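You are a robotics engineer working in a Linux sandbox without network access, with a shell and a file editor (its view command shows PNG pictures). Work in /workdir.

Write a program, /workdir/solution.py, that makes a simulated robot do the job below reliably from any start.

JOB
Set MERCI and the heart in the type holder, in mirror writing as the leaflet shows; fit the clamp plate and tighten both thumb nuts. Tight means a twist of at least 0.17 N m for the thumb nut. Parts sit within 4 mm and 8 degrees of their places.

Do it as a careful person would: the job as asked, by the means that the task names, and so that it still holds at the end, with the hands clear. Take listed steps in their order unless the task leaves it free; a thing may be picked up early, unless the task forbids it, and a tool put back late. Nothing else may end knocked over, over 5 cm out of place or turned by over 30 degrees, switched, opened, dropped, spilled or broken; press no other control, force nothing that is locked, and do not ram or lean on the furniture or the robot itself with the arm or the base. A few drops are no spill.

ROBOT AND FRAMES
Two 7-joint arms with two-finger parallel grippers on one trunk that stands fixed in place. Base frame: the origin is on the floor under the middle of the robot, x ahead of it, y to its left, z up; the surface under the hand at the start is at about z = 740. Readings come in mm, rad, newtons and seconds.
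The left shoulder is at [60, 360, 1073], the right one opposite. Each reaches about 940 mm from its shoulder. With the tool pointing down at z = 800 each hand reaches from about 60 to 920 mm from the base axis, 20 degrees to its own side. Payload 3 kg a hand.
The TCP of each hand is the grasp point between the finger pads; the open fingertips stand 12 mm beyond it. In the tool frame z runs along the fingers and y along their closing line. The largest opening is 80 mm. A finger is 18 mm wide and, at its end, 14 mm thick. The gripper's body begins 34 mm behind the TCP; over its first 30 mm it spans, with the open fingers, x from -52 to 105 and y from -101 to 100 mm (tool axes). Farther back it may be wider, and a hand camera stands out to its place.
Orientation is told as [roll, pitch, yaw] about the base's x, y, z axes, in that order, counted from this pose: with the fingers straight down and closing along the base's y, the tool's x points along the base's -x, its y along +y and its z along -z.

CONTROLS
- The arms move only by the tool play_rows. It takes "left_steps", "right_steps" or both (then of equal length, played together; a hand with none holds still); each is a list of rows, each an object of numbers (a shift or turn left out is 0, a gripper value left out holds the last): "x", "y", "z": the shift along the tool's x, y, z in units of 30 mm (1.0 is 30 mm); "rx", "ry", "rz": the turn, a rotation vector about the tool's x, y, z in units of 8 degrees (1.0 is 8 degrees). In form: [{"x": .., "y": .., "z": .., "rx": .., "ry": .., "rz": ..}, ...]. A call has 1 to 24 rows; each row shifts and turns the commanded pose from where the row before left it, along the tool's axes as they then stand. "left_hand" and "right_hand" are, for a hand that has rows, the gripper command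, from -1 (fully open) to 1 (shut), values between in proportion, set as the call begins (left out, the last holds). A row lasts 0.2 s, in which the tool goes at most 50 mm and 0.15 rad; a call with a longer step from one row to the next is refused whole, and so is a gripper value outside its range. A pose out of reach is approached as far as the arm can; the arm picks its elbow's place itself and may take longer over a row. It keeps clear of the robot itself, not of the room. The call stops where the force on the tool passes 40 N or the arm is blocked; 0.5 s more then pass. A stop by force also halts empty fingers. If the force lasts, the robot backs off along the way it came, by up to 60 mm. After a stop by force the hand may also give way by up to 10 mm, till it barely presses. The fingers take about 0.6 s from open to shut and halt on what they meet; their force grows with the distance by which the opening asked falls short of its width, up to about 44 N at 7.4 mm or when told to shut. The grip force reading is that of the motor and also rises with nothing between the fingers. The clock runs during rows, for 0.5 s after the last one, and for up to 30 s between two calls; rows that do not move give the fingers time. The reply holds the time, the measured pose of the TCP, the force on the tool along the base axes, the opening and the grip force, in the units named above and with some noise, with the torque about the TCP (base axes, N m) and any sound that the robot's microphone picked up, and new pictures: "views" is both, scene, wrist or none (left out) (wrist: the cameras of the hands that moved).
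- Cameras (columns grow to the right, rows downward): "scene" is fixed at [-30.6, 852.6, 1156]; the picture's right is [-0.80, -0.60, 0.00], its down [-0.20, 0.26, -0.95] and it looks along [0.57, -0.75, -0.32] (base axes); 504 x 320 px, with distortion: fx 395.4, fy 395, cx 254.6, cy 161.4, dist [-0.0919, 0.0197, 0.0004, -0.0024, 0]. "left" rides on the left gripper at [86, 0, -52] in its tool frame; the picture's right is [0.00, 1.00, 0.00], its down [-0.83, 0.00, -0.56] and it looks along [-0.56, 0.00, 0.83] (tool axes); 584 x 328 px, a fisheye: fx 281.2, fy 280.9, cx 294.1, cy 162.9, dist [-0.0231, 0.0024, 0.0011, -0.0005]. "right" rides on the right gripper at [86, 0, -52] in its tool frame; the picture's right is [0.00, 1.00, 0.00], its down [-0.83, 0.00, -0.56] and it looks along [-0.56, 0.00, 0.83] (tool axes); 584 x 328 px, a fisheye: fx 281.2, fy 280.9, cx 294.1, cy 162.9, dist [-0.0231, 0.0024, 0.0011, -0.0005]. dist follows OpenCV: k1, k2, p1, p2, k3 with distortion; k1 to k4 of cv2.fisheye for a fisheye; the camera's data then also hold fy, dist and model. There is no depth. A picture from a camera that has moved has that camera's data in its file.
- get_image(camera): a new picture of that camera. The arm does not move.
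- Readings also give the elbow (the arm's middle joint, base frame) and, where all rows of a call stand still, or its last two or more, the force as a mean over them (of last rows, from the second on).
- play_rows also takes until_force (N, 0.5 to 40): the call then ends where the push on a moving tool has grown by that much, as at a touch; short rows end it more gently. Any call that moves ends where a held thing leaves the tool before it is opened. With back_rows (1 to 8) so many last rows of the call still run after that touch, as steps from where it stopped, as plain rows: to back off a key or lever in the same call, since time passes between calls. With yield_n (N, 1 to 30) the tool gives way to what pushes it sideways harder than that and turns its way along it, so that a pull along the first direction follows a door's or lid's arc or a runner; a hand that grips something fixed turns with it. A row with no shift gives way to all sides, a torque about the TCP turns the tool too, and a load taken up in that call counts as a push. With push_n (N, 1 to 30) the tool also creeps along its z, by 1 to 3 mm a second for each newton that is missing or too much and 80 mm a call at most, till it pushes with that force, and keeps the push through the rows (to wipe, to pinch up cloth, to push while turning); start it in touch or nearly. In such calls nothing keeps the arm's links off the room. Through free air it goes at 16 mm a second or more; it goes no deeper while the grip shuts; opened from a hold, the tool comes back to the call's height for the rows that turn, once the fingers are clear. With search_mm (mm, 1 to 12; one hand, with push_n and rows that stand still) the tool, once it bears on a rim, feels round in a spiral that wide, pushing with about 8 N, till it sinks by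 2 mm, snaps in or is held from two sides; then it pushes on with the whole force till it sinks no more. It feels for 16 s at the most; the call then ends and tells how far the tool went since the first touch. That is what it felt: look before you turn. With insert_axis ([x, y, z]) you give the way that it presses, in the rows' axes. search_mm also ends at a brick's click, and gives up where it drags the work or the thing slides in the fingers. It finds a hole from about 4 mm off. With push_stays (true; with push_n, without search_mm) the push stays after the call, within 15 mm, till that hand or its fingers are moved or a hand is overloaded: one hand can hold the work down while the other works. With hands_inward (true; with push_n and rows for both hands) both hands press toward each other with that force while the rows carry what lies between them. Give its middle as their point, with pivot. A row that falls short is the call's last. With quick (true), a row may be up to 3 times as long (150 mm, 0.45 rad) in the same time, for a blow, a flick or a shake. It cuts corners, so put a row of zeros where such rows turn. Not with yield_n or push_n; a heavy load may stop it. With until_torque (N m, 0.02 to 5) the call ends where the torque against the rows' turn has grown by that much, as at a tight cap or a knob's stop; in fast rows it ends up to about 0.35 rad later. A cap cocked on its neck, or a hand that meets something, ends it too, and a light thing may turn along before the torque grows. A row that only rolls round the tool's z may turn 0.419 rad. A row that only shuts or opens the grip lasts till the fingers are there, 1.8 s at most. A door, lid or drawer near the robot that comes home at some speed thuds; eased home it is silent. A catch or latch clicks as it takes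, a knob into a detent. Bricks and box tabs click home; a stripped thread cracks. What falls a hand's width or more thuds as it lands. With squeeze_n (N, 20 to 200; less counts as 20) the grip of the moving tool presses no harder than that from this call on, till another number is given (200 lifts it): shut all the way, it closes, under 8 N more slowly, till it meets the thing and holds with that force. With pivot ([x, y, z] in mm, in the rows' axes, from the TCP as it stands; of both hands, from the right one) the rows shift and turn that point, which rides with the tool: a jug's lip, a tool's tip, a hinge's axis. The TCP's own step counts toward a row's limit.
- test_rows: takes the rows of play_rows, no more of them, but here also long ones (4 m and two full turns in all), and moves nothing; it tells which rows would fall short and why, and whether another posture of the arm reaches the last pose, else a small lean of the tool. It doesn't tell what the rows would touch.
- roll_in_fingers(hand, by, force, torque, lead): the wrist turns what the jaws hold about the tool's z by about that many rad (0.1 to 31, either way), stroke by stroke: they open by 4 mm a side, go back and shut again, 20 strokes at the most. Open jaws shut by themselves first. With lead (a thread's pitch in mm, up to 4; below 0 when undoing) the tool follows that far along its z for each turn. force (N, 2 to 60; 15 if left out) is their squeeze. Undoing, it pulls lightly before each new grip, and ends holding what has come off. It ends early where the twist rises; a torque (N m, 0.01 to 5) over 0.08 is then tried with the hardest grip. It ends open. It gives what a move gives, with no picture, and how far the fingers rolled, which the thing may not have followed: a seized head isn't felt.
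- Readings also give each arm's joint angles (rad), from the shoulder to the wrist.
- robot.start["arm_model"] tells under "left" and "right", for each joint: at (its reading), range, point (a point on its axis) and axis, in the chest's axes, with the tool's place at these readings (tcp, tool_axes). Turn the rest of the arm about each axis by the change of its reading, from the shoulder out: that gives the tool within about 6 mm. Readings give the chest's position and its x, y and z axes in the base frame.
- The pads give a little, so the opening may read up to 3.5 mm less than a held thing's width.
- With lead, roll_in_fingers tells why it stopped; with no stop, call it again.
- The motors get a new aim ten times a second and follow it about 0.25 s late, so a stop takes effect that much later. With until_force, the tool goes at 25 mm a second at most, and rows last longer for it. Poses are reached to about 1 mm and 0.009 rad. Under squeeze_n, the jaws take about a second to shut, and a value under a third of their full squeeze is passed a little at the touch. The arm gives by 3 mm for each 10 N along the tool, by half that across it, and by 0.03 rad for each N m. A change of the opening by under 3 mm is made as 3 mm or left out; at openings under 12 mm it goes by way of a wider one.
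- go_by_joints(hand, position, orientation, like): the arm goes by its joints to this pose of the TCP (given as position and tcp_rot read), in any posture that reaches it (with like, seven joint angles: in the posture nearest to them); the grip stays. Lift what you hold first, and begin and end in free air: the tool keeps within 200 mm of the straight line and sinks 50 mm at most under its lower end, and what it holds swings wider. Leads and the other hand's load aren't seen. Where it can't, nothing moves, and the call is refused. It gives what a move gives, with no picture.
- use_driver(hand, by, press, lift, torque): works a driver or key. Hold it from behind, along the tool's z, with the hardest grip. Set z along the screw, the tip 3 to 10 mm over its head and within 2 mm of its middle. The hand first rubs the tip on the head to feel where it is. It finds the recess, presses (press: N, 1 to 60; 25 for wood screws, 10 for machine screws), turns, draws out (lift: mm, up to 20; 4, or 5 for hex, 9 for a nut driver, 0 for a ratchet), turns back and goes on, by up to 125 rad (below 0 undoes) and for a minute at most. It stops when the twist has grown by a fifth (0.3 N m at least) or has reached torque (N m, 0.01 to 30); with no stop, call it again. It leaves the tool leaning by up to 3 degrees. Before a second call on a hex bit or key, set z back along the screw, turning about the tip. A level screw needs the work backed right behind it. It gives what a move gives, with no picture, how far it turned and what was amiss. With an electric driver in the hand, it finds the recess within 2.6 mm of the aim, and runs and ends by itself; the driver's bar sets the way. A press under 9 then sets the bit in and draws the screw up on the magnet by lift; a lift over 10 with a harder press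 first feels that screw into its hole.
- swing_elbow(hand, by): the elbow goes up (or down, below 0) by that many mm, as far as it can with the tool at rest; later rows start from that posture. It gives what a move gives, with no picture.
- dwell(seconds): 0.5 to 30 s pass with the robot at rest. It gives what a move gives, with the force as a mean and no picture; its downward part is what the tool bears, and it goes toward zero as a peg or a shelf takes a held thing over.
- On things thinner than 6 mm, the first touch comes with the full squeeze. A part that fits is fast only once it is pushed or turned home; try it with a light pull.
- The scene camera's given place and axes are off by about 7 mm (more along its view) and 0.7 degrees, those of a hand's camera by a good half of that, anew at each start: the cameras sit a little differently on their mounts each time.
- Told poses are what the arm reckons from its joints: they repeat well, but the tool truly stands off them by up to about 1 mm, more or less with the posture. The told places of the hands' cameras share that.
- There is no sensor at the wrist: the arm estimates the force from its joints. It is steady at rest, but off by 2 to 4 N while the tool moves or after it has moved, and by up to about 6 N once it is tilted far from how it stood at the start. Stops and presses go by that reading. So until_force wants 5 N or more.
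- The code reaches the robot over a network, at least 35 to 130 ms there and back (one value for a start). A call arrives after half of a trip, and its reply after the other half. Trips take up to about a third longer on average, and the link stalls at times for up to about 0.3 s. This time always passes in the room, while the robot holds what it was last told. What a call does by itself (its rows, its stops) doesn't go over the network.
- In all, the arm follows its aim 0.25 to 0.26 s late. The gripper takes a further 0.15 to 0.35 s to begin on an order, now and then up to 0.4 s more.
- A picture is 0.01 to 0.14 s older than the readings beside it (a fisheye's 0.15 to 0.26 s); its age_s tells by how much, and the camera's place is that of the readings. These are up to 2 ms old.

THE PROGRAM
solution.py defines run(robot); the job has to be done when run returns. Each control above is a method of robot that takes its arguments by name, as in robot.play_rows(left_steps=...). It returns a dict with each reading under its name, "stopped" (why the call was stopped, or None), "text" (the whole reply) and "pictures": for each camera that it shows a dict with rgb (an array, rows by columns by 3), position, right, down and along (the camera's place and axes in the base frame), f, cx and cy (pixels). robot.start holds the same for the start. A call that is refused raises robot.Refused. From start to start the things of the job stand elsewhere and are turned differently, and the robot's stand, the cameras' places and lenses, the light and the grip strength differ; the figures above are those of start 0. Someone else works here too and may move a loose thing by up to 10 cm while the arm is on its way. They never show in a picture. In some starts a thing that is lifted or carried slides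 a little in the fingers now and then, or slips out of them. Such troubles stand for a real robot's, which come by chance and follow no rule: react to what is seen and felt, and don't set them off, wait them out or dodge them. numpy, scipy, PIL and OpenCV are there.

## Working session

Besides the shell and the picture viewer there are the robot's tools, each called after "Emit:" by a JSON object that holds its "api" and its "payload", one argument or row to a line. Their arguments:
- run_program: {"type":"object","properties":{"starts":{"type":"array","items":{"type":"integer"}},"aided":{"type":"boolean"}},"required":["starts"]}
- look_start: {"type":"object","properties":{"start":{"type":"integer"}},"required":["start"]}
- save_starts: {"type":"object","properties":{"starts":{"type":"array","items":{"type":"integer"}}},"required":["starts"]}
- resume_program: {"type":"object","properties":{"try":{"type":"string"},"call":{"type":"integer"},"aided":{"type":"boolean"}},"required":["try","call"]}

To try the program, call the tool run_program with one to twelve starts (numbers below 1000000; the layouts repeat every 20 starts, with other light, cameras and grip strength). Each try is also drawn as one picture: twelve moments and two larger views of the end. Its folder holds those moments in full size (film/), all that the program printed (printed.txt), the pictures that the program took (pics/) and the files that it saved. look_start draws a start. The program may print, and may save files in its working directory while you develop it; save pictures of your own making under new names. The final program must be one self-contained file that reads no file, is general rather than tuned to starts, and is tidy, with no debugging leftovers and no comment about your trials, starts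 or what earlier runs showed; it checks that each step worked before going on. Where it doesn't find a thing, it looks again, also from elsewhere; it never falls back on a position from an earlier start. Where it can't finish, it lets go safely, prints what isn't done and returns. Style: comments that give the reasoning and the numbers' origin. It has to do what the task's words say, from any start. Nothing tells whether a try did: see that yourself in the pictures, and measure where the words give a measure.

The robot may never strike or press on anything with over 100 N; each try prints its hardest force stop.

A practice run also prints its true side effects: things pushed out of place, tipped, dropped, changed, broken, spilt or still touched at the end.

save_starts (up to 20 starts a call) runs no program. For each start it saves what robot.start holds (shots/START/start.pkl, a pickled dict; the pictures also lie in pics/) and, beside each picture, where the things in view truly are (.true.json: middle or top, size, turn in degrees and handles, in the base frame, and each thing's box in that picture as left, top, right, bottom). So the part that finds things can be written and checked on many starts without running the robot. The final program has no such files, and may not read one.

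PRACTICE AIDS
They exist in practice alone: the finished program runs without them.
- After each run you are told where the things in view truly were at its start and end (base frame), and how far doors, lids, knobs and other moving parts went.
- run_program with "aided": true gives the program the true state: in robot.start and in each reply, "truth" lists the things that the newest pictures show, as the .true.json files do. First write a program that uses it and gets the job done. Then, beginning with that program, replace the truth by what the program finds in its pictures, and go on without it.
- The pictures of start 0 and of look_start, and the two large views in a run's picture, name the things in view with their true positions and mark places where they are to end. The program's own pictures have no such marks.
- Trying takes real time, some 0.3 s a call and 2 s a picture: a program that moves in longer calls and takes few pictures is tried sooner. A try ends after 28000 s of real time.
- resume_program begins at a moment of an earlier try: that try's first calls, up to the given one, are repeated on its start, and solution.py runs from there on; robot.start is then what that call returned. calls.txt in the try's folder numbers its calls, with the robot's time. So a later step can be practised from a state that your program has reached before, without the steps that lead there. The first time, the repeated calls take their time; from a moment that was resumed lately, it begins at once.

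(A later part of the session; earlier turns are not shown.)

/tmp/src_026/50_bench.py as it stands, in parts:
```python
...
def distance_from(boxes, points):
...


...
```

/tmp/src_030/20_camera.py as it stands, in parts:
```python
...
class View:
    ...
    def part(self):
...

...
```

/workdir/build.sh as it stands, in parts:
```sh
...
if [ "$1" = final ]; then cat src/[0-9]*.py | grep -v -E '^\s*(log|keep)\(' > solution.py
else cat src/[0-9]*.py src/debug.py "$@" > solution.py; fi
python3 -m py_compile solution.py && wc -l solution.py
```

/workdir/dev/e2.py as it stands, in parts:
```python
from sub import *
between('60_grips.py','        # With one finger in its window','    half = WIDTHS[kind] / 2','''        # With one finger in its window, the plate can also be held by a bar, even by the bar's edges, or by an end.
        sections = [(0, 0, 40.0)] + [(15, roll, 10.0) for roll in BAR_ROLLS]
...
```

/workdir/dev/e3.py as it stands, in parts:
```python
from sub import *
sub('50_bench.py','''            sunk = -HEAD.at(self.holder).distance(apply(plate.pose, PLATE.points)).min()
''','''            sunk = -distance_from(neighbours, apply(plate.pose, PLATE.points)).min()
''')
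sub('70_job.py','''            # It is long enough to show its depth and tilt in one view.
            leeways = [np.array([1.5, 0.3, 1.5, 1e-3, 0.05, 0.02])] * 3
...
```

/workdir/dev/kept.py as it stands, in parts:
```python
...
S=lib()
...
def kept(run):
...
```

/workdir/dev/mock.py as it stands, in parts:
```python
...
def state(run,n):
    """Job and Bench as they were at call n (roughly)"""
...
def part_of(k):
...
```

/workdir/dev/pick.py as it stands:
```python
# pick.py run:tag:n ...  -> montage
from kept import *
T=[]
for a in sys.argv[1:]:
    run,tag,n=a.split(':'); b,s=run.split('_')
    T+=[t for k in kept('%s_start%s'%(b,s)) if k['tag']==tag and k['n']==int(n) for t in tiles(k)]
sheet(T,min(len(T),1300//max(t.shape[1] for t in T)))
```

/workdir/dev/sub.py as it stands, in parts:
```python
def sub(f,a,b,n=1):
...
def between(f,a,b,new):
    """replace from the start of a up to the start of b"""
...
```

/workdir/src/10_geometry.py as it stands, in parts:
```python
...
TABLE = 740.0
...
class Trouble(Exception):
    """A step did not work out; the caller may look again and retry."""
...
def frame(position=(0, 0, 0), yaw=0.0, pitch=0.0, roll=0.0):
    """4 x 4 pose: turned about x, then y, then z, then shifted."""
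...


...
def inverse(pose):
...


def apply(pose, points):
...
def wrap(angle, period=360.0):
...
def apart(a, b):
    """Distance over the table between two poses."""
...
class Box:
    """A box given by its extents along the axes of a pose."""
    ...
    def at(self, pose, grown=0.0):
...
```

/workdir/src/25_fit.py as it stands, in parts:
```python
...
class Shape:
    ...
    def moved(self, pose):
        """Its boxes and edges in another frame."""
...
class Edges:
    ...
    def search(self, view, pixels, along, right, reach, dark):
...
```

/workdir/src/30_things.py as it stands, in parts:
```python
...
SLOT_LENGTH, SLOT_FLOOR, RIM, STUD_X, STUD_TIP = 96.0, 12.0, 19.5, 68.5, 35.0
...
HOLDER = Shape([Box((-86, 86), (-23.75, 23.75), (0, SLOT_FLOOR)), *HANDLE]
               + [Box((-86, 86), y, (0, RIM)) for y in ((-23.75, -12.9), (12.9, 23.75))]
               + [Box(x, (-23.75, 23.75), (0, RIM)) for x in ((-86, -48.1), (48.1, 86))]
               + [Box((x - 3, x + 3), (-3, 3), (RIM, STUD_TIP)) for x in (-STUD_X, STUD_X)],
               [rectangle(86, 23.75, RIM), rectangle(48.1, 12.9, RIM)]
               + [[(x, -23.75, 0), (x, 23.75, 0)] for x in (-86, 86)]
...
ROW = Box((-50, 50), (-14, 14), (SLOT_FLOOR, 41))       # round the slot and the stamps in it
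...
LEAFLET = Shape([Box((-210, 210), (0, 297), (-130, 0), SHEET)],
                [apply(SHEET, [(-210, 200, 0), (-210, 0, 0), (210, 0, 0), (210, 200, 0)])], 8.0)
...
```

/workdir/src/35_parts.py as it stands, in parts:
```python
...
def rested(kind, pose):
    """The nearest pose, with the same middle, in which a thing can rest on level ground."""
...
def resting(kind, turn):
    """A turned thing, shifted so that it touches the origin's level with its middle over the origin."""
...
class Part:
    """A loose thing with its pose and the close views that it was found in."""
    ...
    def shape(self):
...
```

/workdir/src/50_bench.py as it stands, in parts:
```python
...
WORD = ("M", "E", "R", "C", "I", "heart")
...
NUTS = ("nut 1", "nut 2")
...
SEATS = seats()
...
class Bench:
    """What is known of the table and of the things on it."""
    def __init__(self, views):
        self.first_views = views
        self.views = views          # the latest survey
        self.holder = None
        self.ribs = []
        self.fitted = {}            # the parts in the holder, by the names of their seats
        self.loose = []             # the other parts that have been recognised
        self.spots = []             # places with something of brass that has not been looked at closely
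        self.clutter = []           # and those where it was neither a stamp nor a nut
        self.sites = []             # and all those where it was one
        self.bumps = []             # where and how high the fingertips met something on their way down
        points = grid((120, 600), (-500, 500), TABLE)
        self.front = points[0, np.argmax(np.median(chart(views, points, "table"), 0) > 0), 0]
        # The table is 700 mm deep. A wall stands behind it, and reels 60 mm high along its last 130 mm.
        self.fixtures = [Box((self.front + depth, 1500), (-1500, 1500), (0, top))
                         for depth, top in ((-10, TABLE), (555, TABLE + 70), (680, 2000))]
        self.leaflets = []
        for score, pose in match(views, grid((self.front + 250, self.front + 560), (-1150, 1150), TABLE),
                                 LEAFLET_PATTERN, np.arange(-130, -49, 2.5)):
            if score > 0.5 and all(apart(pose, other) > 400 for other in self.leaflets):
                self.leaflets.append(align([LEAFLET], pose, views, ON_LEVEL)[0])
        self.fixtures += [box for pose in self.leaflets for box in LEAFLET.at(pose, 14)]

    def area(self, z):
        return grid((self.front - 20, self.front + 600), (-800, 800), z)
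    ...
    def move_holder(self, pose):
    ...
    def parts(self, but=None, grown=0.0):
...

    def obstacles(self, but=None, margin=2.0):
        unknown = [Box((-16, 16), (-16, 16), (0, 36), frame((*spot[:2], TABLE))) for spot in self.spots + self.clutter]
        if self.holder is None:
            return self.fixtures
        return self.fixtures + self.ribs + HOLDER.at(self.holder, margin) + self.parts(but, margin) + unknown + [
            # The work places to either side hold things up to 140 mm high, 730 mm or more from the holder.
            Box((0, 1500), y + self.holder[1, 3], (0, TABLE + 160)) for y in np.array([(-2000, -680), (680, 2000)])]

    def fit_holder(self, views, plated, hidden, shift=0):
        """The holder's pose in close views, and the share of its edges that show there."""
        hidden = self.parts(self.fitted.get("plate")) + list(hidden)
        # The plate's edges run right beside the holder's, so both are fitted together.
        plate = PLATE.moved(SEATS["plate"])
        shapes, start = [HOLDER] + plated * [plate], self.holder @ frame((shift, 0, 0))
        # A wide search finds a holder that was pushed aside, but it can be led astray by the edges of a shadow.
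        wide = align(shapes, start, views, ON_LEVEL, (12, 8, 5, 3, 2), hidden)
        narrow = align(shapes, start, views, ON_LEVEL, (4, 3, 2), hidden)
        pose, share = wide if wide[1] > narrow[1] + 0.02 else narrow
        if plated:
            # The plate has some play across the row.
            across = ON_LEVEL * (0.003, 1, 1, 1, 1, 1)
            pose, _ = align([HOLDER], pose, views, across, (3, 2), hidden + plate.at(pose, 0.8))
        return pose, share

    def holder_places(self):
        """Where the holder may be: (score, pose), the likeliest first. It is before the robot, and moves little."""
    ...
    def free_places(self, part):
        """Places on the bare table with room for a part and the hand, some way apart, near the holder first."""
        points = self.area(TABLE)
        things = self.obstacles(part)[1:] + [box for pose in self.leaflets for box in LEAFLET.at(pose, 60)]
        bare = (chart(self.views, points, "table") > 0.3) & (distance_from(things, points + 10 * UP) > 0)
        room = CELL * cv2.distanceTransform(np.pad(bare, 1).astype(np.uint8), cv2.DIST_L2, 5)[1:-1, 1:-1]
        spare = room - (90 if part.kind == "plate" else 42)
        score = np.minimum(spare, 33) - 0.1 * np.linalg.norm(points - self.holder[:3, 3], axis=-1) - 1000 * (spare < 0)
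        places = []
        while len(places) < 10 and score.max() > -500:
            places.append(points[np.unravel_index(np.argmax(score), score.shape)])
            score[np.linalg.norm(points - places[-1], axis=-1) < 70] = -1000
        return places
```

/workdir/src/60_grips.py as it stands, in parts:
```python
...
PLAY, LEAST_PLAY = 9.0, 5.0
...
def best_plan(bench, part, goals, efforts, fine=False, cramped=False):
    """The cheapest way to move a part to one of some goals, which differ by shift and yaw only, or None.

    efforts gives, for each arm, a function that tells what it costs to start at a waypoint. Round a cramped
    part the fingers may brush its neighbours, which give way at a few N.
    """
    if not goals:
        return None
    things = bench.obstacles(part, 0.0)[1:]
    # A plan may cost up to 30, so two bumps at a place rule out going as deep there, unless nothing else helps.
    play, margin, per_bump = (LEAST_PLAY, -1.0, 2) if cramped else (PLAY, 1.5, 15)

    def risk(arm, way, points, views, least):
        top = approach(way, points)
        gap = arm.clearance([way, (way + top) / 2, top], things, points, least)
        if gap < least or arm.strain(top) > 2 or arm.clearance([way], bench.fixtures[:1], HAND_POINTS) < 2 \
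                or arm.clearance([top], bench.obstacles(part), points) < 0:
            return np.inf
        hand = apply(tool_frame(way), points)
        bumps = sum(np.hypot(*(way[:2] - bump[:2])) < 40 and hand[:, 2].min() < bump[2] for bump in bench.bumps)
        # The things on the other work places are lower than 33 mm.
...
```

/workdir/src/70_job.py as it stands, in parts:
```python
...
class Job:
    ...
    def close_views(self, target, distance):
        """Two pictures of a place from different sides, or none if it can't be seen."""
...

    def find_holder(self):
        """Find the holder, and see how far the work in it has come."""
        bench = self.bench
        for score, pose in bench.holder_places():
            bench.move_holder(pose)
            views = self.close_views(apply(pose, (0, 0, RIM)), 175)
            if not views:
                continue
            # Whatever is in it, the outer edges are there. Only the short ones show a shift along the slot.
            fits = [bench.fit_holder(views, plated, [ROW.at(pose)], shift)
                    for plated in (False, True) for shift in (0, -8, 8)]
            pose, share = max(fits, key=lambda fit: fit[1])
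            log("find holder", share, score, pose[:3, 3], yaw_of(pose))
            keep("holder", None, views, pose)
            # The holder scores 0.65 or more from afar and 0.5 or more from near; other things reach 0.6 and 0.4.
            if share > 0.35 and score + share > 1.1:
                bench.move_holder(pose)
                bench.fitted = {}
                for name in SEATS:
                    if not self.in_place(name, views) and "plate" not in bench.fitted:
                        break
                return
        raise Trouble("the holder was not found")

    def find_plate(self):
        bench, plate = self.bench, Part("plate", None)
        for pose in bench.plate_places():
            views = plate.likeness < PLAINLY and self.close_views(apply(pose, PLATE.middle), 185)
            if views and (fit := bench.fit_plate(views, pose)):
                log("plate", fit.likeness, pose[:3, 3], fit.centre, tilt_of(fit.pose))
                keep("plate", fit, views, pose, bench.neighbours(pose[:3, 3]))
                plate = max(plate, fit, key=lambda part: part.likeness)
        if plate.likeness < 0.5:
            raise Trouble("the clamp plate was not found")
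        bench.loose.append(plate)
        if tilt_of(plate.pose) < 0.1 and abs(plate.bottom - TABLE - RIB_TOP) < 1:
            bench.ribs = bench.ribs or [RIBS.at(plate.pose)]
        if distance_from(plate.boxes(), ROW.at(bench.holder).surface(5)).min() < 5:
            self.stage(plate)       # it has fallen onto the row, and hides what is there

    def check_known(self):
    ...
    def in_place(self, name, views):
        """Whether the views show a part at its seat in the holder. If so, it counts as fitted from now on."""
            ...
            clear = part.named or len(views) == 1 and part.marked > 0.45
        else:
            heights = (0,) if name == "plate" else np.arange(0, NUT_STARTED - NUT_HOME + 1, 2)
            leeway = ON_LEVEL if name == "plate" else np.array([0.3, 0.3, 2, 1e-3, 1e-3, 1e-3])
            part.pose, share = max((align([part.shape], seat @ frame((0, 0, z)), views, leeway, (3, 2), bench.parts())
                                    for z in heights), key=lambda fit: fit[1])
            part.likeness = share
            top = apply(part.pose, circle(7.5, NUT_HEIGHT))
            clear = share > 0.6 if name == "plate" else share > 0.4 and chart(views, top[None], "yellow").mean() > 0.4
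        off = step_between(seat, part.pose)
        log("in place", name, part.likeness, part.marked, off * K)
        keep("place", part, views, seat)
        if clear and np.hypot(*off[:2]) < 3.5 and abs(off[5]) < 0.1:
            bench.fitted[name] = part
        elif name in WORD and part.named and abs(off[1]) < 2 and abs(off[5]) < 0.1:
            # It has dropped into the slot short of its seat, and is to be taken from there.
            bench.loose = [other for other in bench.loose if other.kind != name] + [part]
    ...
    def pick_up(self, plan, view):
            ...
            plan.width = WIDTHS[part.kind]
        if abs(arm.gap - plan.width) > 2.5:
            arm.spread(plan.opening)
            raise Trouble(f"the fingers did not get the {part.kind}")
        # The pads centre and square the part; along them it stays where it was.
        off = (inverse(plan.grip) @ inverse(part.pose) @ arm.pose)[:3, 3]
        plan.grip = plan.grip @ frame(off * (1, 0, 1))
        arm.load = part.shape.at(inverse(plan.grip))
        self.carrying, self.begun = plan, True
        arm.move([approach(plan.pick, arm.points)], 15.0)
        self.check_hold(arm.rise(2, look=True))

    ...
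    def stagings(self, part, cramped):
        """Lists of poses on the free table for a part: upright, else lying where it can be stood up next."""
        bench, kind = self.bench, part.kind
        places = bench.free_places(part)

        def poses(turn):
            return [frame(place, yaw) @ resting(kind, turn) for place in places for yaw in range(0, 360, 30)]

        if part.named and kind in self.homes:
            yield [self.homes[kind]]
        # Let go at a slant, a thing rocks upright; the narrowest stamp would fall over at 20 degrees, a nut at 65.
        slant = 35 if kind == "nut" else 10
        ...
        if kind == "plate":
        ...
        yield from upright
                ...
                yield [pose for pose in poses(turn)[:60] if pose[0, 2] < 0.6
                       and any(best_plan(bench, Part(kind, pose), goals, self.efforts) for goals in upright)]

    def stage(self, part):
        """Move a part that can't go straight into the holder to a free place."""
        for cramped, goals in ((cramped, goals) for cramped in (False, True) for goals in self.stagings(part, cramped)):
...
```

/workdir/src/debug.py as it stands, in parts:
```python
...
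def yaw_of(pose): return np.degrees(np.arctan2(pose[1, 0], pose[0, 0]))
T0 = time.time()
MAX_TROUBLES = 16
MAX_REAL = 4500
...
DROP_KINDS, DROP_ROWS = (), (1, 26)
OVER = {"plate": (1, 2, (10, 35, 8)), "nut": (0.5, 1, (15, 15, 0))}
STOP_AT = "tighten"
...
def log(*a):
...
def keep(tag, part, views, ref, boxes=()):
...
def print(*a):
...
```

```bash
cd /workdir && python3 - <<'EOF'
import glob,re,numpy as np
two=[];one=[]
for f in sorted(glob.glob('runs/0[34]*/log.txt')):
    if int(f[5:8])<31: continue
    prev=None
    for l in open(f):
        p=l.split()
        if p[2:4]==['find','holder']: prev=p[0]
        if p[2:4]==['in','place'] and p[4] not in('plate','nut'):
            off=[float(x) for x in re.search(r'\[(.*)\]',l)[1].split()]
            (two if p[0]==prev else one).append((float(p[6]),f[5:16],p[0],p[4],off[0],off[1]))
for name,a in (('two',two),('one',one)):
    v=np.array([x[0] for x in a]); print(name,len(a),np.histogram(v,np.arange(-0.1,1.01,0.05))[0])
print([x for x in sorted(two) if 0.45<x[0]<0.72])
print([x for x in sorted(one) if x[0]<0.7])
EOF
cd dev; python3 pick.py 045_81:examine:920 045_81:examine:984
```

```text
two 1226 [  0   0   0   4  12  13   4  25   5  20  18  16   4   8   0   3  10  13
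  96 208 660 107]
one 294 [  0   0   0   0   0   0   0   0   0   0   0   0   0   9   6  17  18   6
  17  18  98 105]
[(0.46, '031_start54', '34', 'M', -1.1, -4.4), (0.46, '032_start65', '34', 'M', 1.4, 1.7), (0.46, '042_start77', '303', 'M', -0.1, -0.6), (0.46, '042_start77', '463', 'M', -0.5, -0.7), (0.46, '045_start81', '154', 'M', -2.3, 3.0), (0.47, '042_start77', '356', 'M', -0.6, -1.3), (0.47, '042_start77', '573', 'M', -0.7, -0.9), (0.47, '042_start77', '625', 'M', -0.3, -0.6), (0.47, '042_start77', '679', 'M', -0.7, -0.9), (0.47, '045_start80', '562', 'M', -2.1, -0.1), (0.48, '042_start77', '252', 'M', 1.7, -0.5), (0.48, '042_start77', '412', 'M', 1.6, -0.3), (0.48, '045_start87', '824', 'E', 0.1, -0.9), (0.5, '042_start73', '288', 'heart', 3.7, -1.3), (0.5, '045_start80', '608', 'M', -2.0, -0.2), (0.5, '045_start87', '640', 'E', 1.7, 2.6), (0.51, '044_start84', '225', 'heart', 2.6, -4.1), (0.52, '045_start87', '700', 'E', -9.2, 2.5), (0.53, '044_start84', '368', 'E', -2.0, -1.7), (0.54, '045_start87', '881', 'E', 3.5, 1.6), (0.55, '044_start80', '470', 'M', -0.4, 0.2), (0.55, '044_start80', '521', 'M', -0.5, 0.3), (0.55, '044_start80', '634', 'M', -0.3, 0.8), (0.55, '044_start84', '483', 'E', -1.0, -1.9), (0.59, '044_start80', '579', 'M', -0.8, 0.2), (0.6, '044_start80', '689', 'M', -0.5, 0.3), (0.6, '045_start87', '528', 'E', -4.0, 2.8), (0.6, '045_start87', '581', 'E', -4.1, 2.8), (0.68, '043_start79', '340', 'R', -1.4, 0.6), (0.68, '045_start81', '871', 'R', -1.8, -0.0), (0.68, '045_start87', '824', 'M', 0.6, -0.4), (0.71, '045_start87', '640', 'M', -1.1, 1.1), (0.71, '045_start87', '700', 'M', 0.5, 0.4), (0.71, '045_start87', '762', 'M', -0.6, -0.0)]
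[(0.55, '038_start67', '180', 'C', -1.2, 0.1), (0.55, '045_start87', '232', 'C', -0.5, 0.6), (0.57, '031_start56', '171', 'E', 0.5, 0.5), (0.58, '042_start78', '126', 'E', -0.6, 0.3), (0.58, '043_start75', '196', 'I', -2.6, 0.4), (0.58, '044_start87', '219', 'E', 0.5, 0.3), (0.58, '045_start87', '194', 'E', -0.2, 0.1), (0.59, '044_start87', '257', 'C', -0.0, -0.1), (0.6, '043_start76', '132', 'E', 0.8, 0.4), (0.61, '042_start75', '249', 'I', -1.2, -0.2), (0.62, '042_start76', '185', 'E', -0.0, 0.4), (0.63, '042_start78', '165', 'C', -0.4, 0.0), (0.63, '045_start87', '214', 'R', -0.3, 0.4), (0.64, '043_start72', '195', 'M', -0.8, 0.3), (0.64, '044_start83', '161', 'C', -1.4, 0.2), (0.65, '031_start44', '172', 'C', -0.2, -0.0), (0.65, '031_start55', '198', 'E', -0.8, 0.2), (0.65, '044_start87', '201', 'M', -0.8, -0.5), (0.66, '031_start58', '128', 'E', 0.0, 0.4), (0.66, '044_start85', '129', 'E', -3.0, 0.6), (0.66, '045_start83', '161', 'C', -1.6, 0.0), (0.67, '031_start55', '302', 'C', -1.2, 0.7), (0.67, '044_start83', '125', 'E', -0.9, -0.5), (0.67, '045_start84', '242', 'R', -0.4, 0.1), (0.68, '038_start66', '141', 'E', -0.3, 0.5), (0.68, '038_start67', '142', 'E', -0.1, 0.5), (0.68, '042_start74', '266', 'C', -2.0, -0.0), (0.68, '044_start87', '239', 'R', -0.2, 0.4), (0.69, '032_start64', '167', 'C', -1.8, 0.2), (0.69, '038_start72', '120', 'M', -0.7, 0.8)]
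```

View /workdir/pics/m1.png

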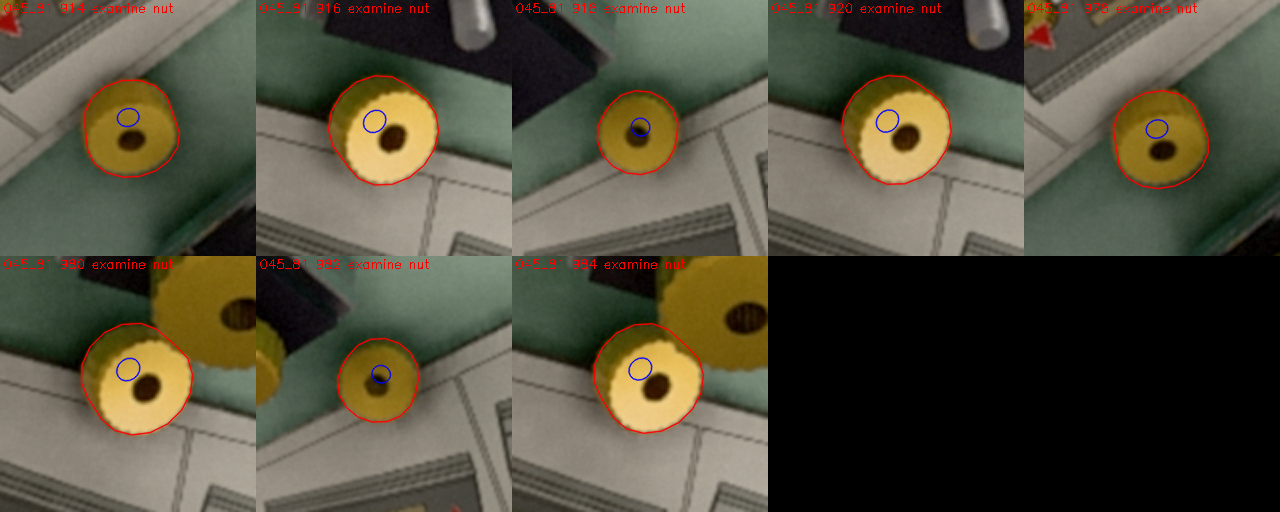

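```bash
cd /workdir/dev && cat > t87.py <<'EOF'
from mock import *
import os
E=[]
for d in sorted(glob.glob('/workdir/runs/0[34]*')):
    run=d.split('/')[-1]
    if int(run[:3]) not in (31,32,38,42,45) or not os.path.exists(d+'/kept.pkl'): continue
    K=kept(run); k=[k for k in K if k['tag']=='survey'][0]
    T=[t for v in k['views'] for t in v.get('truth') or [] if t['name'].strip()=='leaflet']
    if not T: print(run,{t['name'] for v in k['views'] for t in v.get('truth') or [] if 'leaf' in t['name']}); continue
    B=S.Bench(k['V']); t=T[0]
    p=min(B.leaflets,key=lambda p:np.hypot(*(p[:2,3]-t['centre'][:2])))
    e=S.apply(S.inverse(p),t['centre'])-S.apply(S.SHEET,(0,148.5,0))
    E.append(np.r_[e,S.wrap(t['yaw']-np.degrees(np.arctan2(p[1,0],p[0,0])))])
E=np.array(E); print(len(E)); print(E.mean(0),E.std(0),E.min(0),E.max(0))
EOF
python3 t87.py
```

```text
031_start54 set()
031_start56 set()
031_start58 set()
032_start59 set()
032_start62 set()
032_start65 set()
038_start68 set()
042_start74 set()
042_start76 set()
042_start79 set()
045_start82 set()
045_start85 set()
23
[-0.5 27.2  0.5 -0. ] [0.8 1.4 0.  0.4] [-1.6 23.6  0.5 -0.8] [ 2.2 29.8  0.5  0.6]
```

```bash
cd /workdir/dev && cat > e5.py <<'EOF'
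from sub import *
sub('50_bench.py','''        self.fixtures += [box for pose in self.leaflets for box in LEAFLET.at(pose, 14)]

''','''
    def furniture(self, leaflet_margin=14.0):
        """The table first, then what stands on it for good. A leaflet's place is known to about 3 mm."""
        return self.fixtures + [box for pose in self.leaflets for box in LEAFLET.at(pose, leaflet_margin)]

''')
between('50_bench.py','    def obstacles(self','    def fit_holder','''    def obstacles(self, but=None, margin=2.0, leaflet_margin=14.0):
        boxes = self.furniture(leaflet_margin)
        if self.holder is None:
            return boxes
        boxes += [Box((-16, 16), (-16, 16), (0, 36), frame((*spot[:2], TABLE))) for spot in self.spots + self.clutter]
        return boxes + self.ribs + HOLDER.at(self.holder, margin) + self.parts(but, margin) + [
            # The work places to either side hold things up to 140 mm high, 730 mm or more from the holder.
            Box((0, 1500), y + self.holder[1, 3], (0, TABLE + 160)) for y in np.array([(-2000, -680), (680, 2000)])]

''')
sub('50_bench.py','''distance_from(self.fixtures[1:], place) > -4 \\''','''distance_from(self.furniture(8)[1:], place) > -4 \\''')
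sub('50_bench.py','''        things = self.obstacles(part)[1:] + [box for pose in self.leaflets for box in LEAFLET.at(pose, 60)]
''','''        things = self.obstacles(part, leaflet_margin=60)[1:]
''')
sub('60_grips.py','''    things = bench.obstacles(part, 0.0)[1:]
    # A plan may cost up to 30, so two bumps at a place rule out going as deep there, unless nothing else helps.
    play, margin, per_bump = (LEAST_PLAY, -1.0, 2) if cramped else (PLAY, 1.5, 15)
''','''    # A plan may cost up to 30, so two bumps at a place rule out going as deep there, unless nothing else helps.
    play, margin, leaflet_margin, per_bump = (LEAST_PLAY, -1.0, 4.0, 2) if cramped else (PLAY, 1.5, 14.0, 15)
    things = bench.obstacles(part, 0.0, leaflet_margin)[1:]
''')
sub('70_job.py','''        self.carrying, self.begun = plan, True
''','''        self.carrying, self.begun, bench.bumps = plan, True, []
''')
sub('70_job.py','''clear = share > 0.6 if name == "plate" else share''','''clear = share > 0.5 if name == "plate" else share''')
between('70_job.py','    def find_holder(self):','    def find_plate','''    def find_holder(self):
        bench, before = self.bench, self.bench.holder
        for score, pose in bench.holder_places():
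            bench.move_holder(pose)
            views = self.close_views(apply(pose, (0, 0, RIM)), 175)
            if not views:
                continue
            # Whatever is in it, the outer edges are there. Only the short ones show a shift along the slot.
            fits = [bench.fit_holder(views, plated, [ROW.at(pose)], shift)
                    for plated in (False, True) for shift in (0, -8, 8)]
            pose, share = max(fits, key=lambda fit: fit[1])
            log("find holder", share, score, pose[:3, 3], yaw_of(pose))
            keep("holder", None, views, pose)
            # The holder scores 0.65 or more from afar and 0.5 or more from near; other things reach 0.6 and 0.4.
            clear = share > 0.35 and score + share > 1.1
            # A plate that has fallen onto it hides most of its edges, but hardly moves it.
            if clear or score > 0.8 and before is not None and apart(pose, before) < 15:
                bench.move_holder(pose if clear else before)
                return self.review(views)
        if before is not None:
            bench.move_holder(before)
        raise Trouble("the holder was not found")

    def review(self, views):
        """See how far the work in the holder has come."""
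        bench = self.bench
        bench.fitted = {name: part for name, part in bench.fitted.items() if name in WORD}
        # Under the plate the stamps can't have moved.
        if len(bench.fitted) == len(WORD) and self.in_place("plate", views):
            for name in NUTS:
                self.in_place(name, views)
        else:
            bench.fitted = {}
            for name in SEATS:
                if not self.in_place(name, views):
                    break

''')
sub('70_job.py','''            self.stage(plate)       # it has fallen onto the row, and hides what is there
''','''            # It has fallen onto the row, and hides the stamps there.
            bench.fitted = {name: Part(name, bench.holder @ SEATS[name]) for name in WORD}
            self.stage(plate)
''')
EOF
python3 e5.py; grep -n "fixtures" ../src/[0-9]*.py; cd .. && ./build.sh; cd dev; cat > t88.py <<'EOF'
from mock import *
J,B,K=state('045_start81',984)
k=[k for k in K if k['tag']=='examine'][-1]
B.fitted={n:S.Part(n.split()[0],B.holder@S.SEATS[n]) for n in list(S.SEATS)[:8]}
B.fitted['nut 1'].pose[2,3]+=6
P=part_of(k); B.loose=[P]
L=min(B.leaflets,key=lambda p:S.apart(p,P.pose))
print(P.centre,S.apply(S.inverse(L),P.centre),S.distance_from(S.LEAFLET.at(L),S.apply(P.pose,P.shape.points)).min(),S.apply(S.inverse(B.holder),P.centre))
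t=time.time()
for cr in (False,True):
  for i,goals in enumerate(J.stagings(P,cr)):
    p=S.best_plan(B,P,goals,J.efforts,cramped=cr)
    print('  ',cr,i,len(goals),p and (p.arm.side,p.pick,p.place,p.grip[:3,3],round(p.width,1)), '%.1fs'%(time.time()-t))
  goals=[S.frame(place,yaw)@S.resting('nut',S.frame(roll=180)) for place in B.free_places(P) for yaw in range(0,360,30)]
  p=S.best_plan(B,P,goals,J.efforts,cramped=cr)
  print('  flat',cr,p and (p.arm.side,p.pick,p.place,p.grip[:3,3],round(p.width,1)), '%.1fs'%(time.time()-t))
EOF
python3 t88.py
```

```text
../src/50_bench.py:60:        self.fixtures = [Box((self.front + depth, 1500), (-1500, 1500), (0, top))
../src/50_bench.py:70:        return self.fixtures + [box for pose in self.leaflets for box in LEAFLET.at(pose, leaflet_margin)]
../src/60_grips.py:144:        if gap < least or arm.strain(top) > 2 or arm.clearance([way], bench.fixtures[:1], HAND_POINTS) < 2 \
2338 solution.py
[669.5 -38.2 750.8] [-80.9 -12.3  10.8] 4.44490675346988 [117.8   4.9  10.8]
   False 0 120 None 1.3s
   False 1 120 None 1.3s
   False 2 120 None 1.4s
   False 3 120 None 1.5s
   False 4 120 None 1.5s
  flat False None 6.9s
   True 0 120 None 8.1s
   True 1 120 None 8.1s
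   True 2 120 None 8.2s
   True 3 120 None 8.3s
   True 4 120 None 8.4s
  flat True ('left', array([660.6, -37.1, 759.5,   2.7, -12.9,  -8.6]), array([447.5,  25. , 757.5,   0. ,  16. ,   0. ]), array([ 3.5,  0. , -6.5]), 24.0) 22.4s
```

```bash
cd /workdir/dev && cat > e6.py <<'EOF'
from sub import *
sub('70_job.py','''                       and any(best_plan(bench, Part(kind, pose), goals, self.efforts) for goals in upright)]
''','''                       and any(best_plan(bench, Part(kind, pose), goals, self.efforts) for goals in upright)]
        if cramped:
            yield poses(rested(kind, part.pose))        # at least it comes into the open
''')
sub('debug.py','OVER = {"plate": (1, 2, (10, 35, 8)), "nut": (0.5, 1, (15, 15, 0))}','OVER = {"plate": (1, 1, (8, 8, 8)), "nut": (0.7, 2, (20, 20, 0)), "stamp": (0.3, 2, (20, 20, 20))}')
sub('debug.py','MAX_TROUBLES = 16','MAX_TROUBLES = 20')
EOF
python3 e6.py; cd .. && ./build.sh final && python3 dev/lint.py; ./build.sh; cd dev; python3 t88.py | tail -3
```

```text
2185 solution.py
unused: ['run']
undefined: set()
2340 solution.py
   True 4 120 None 8.3s
   True 5 120 ('left', array([660.6, -37.1, 759.5,   2.7, -12.9,  -8.6]), array([447.6,  25.7, 757.5, -12.1,  16. ,  -0. ]), array([ 3.5,  0. , -6.5]), 24.0) 21.9s
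  flat True ('left', array([660.6, -37.1, 759.5,   2.7, -12.9,  -8.6]), array([447.5,  25. , 757.5,   0. ,  16. ,   0. ]), array([ 3.5,  0. , -6.5]), 24.0) 34.8s
```

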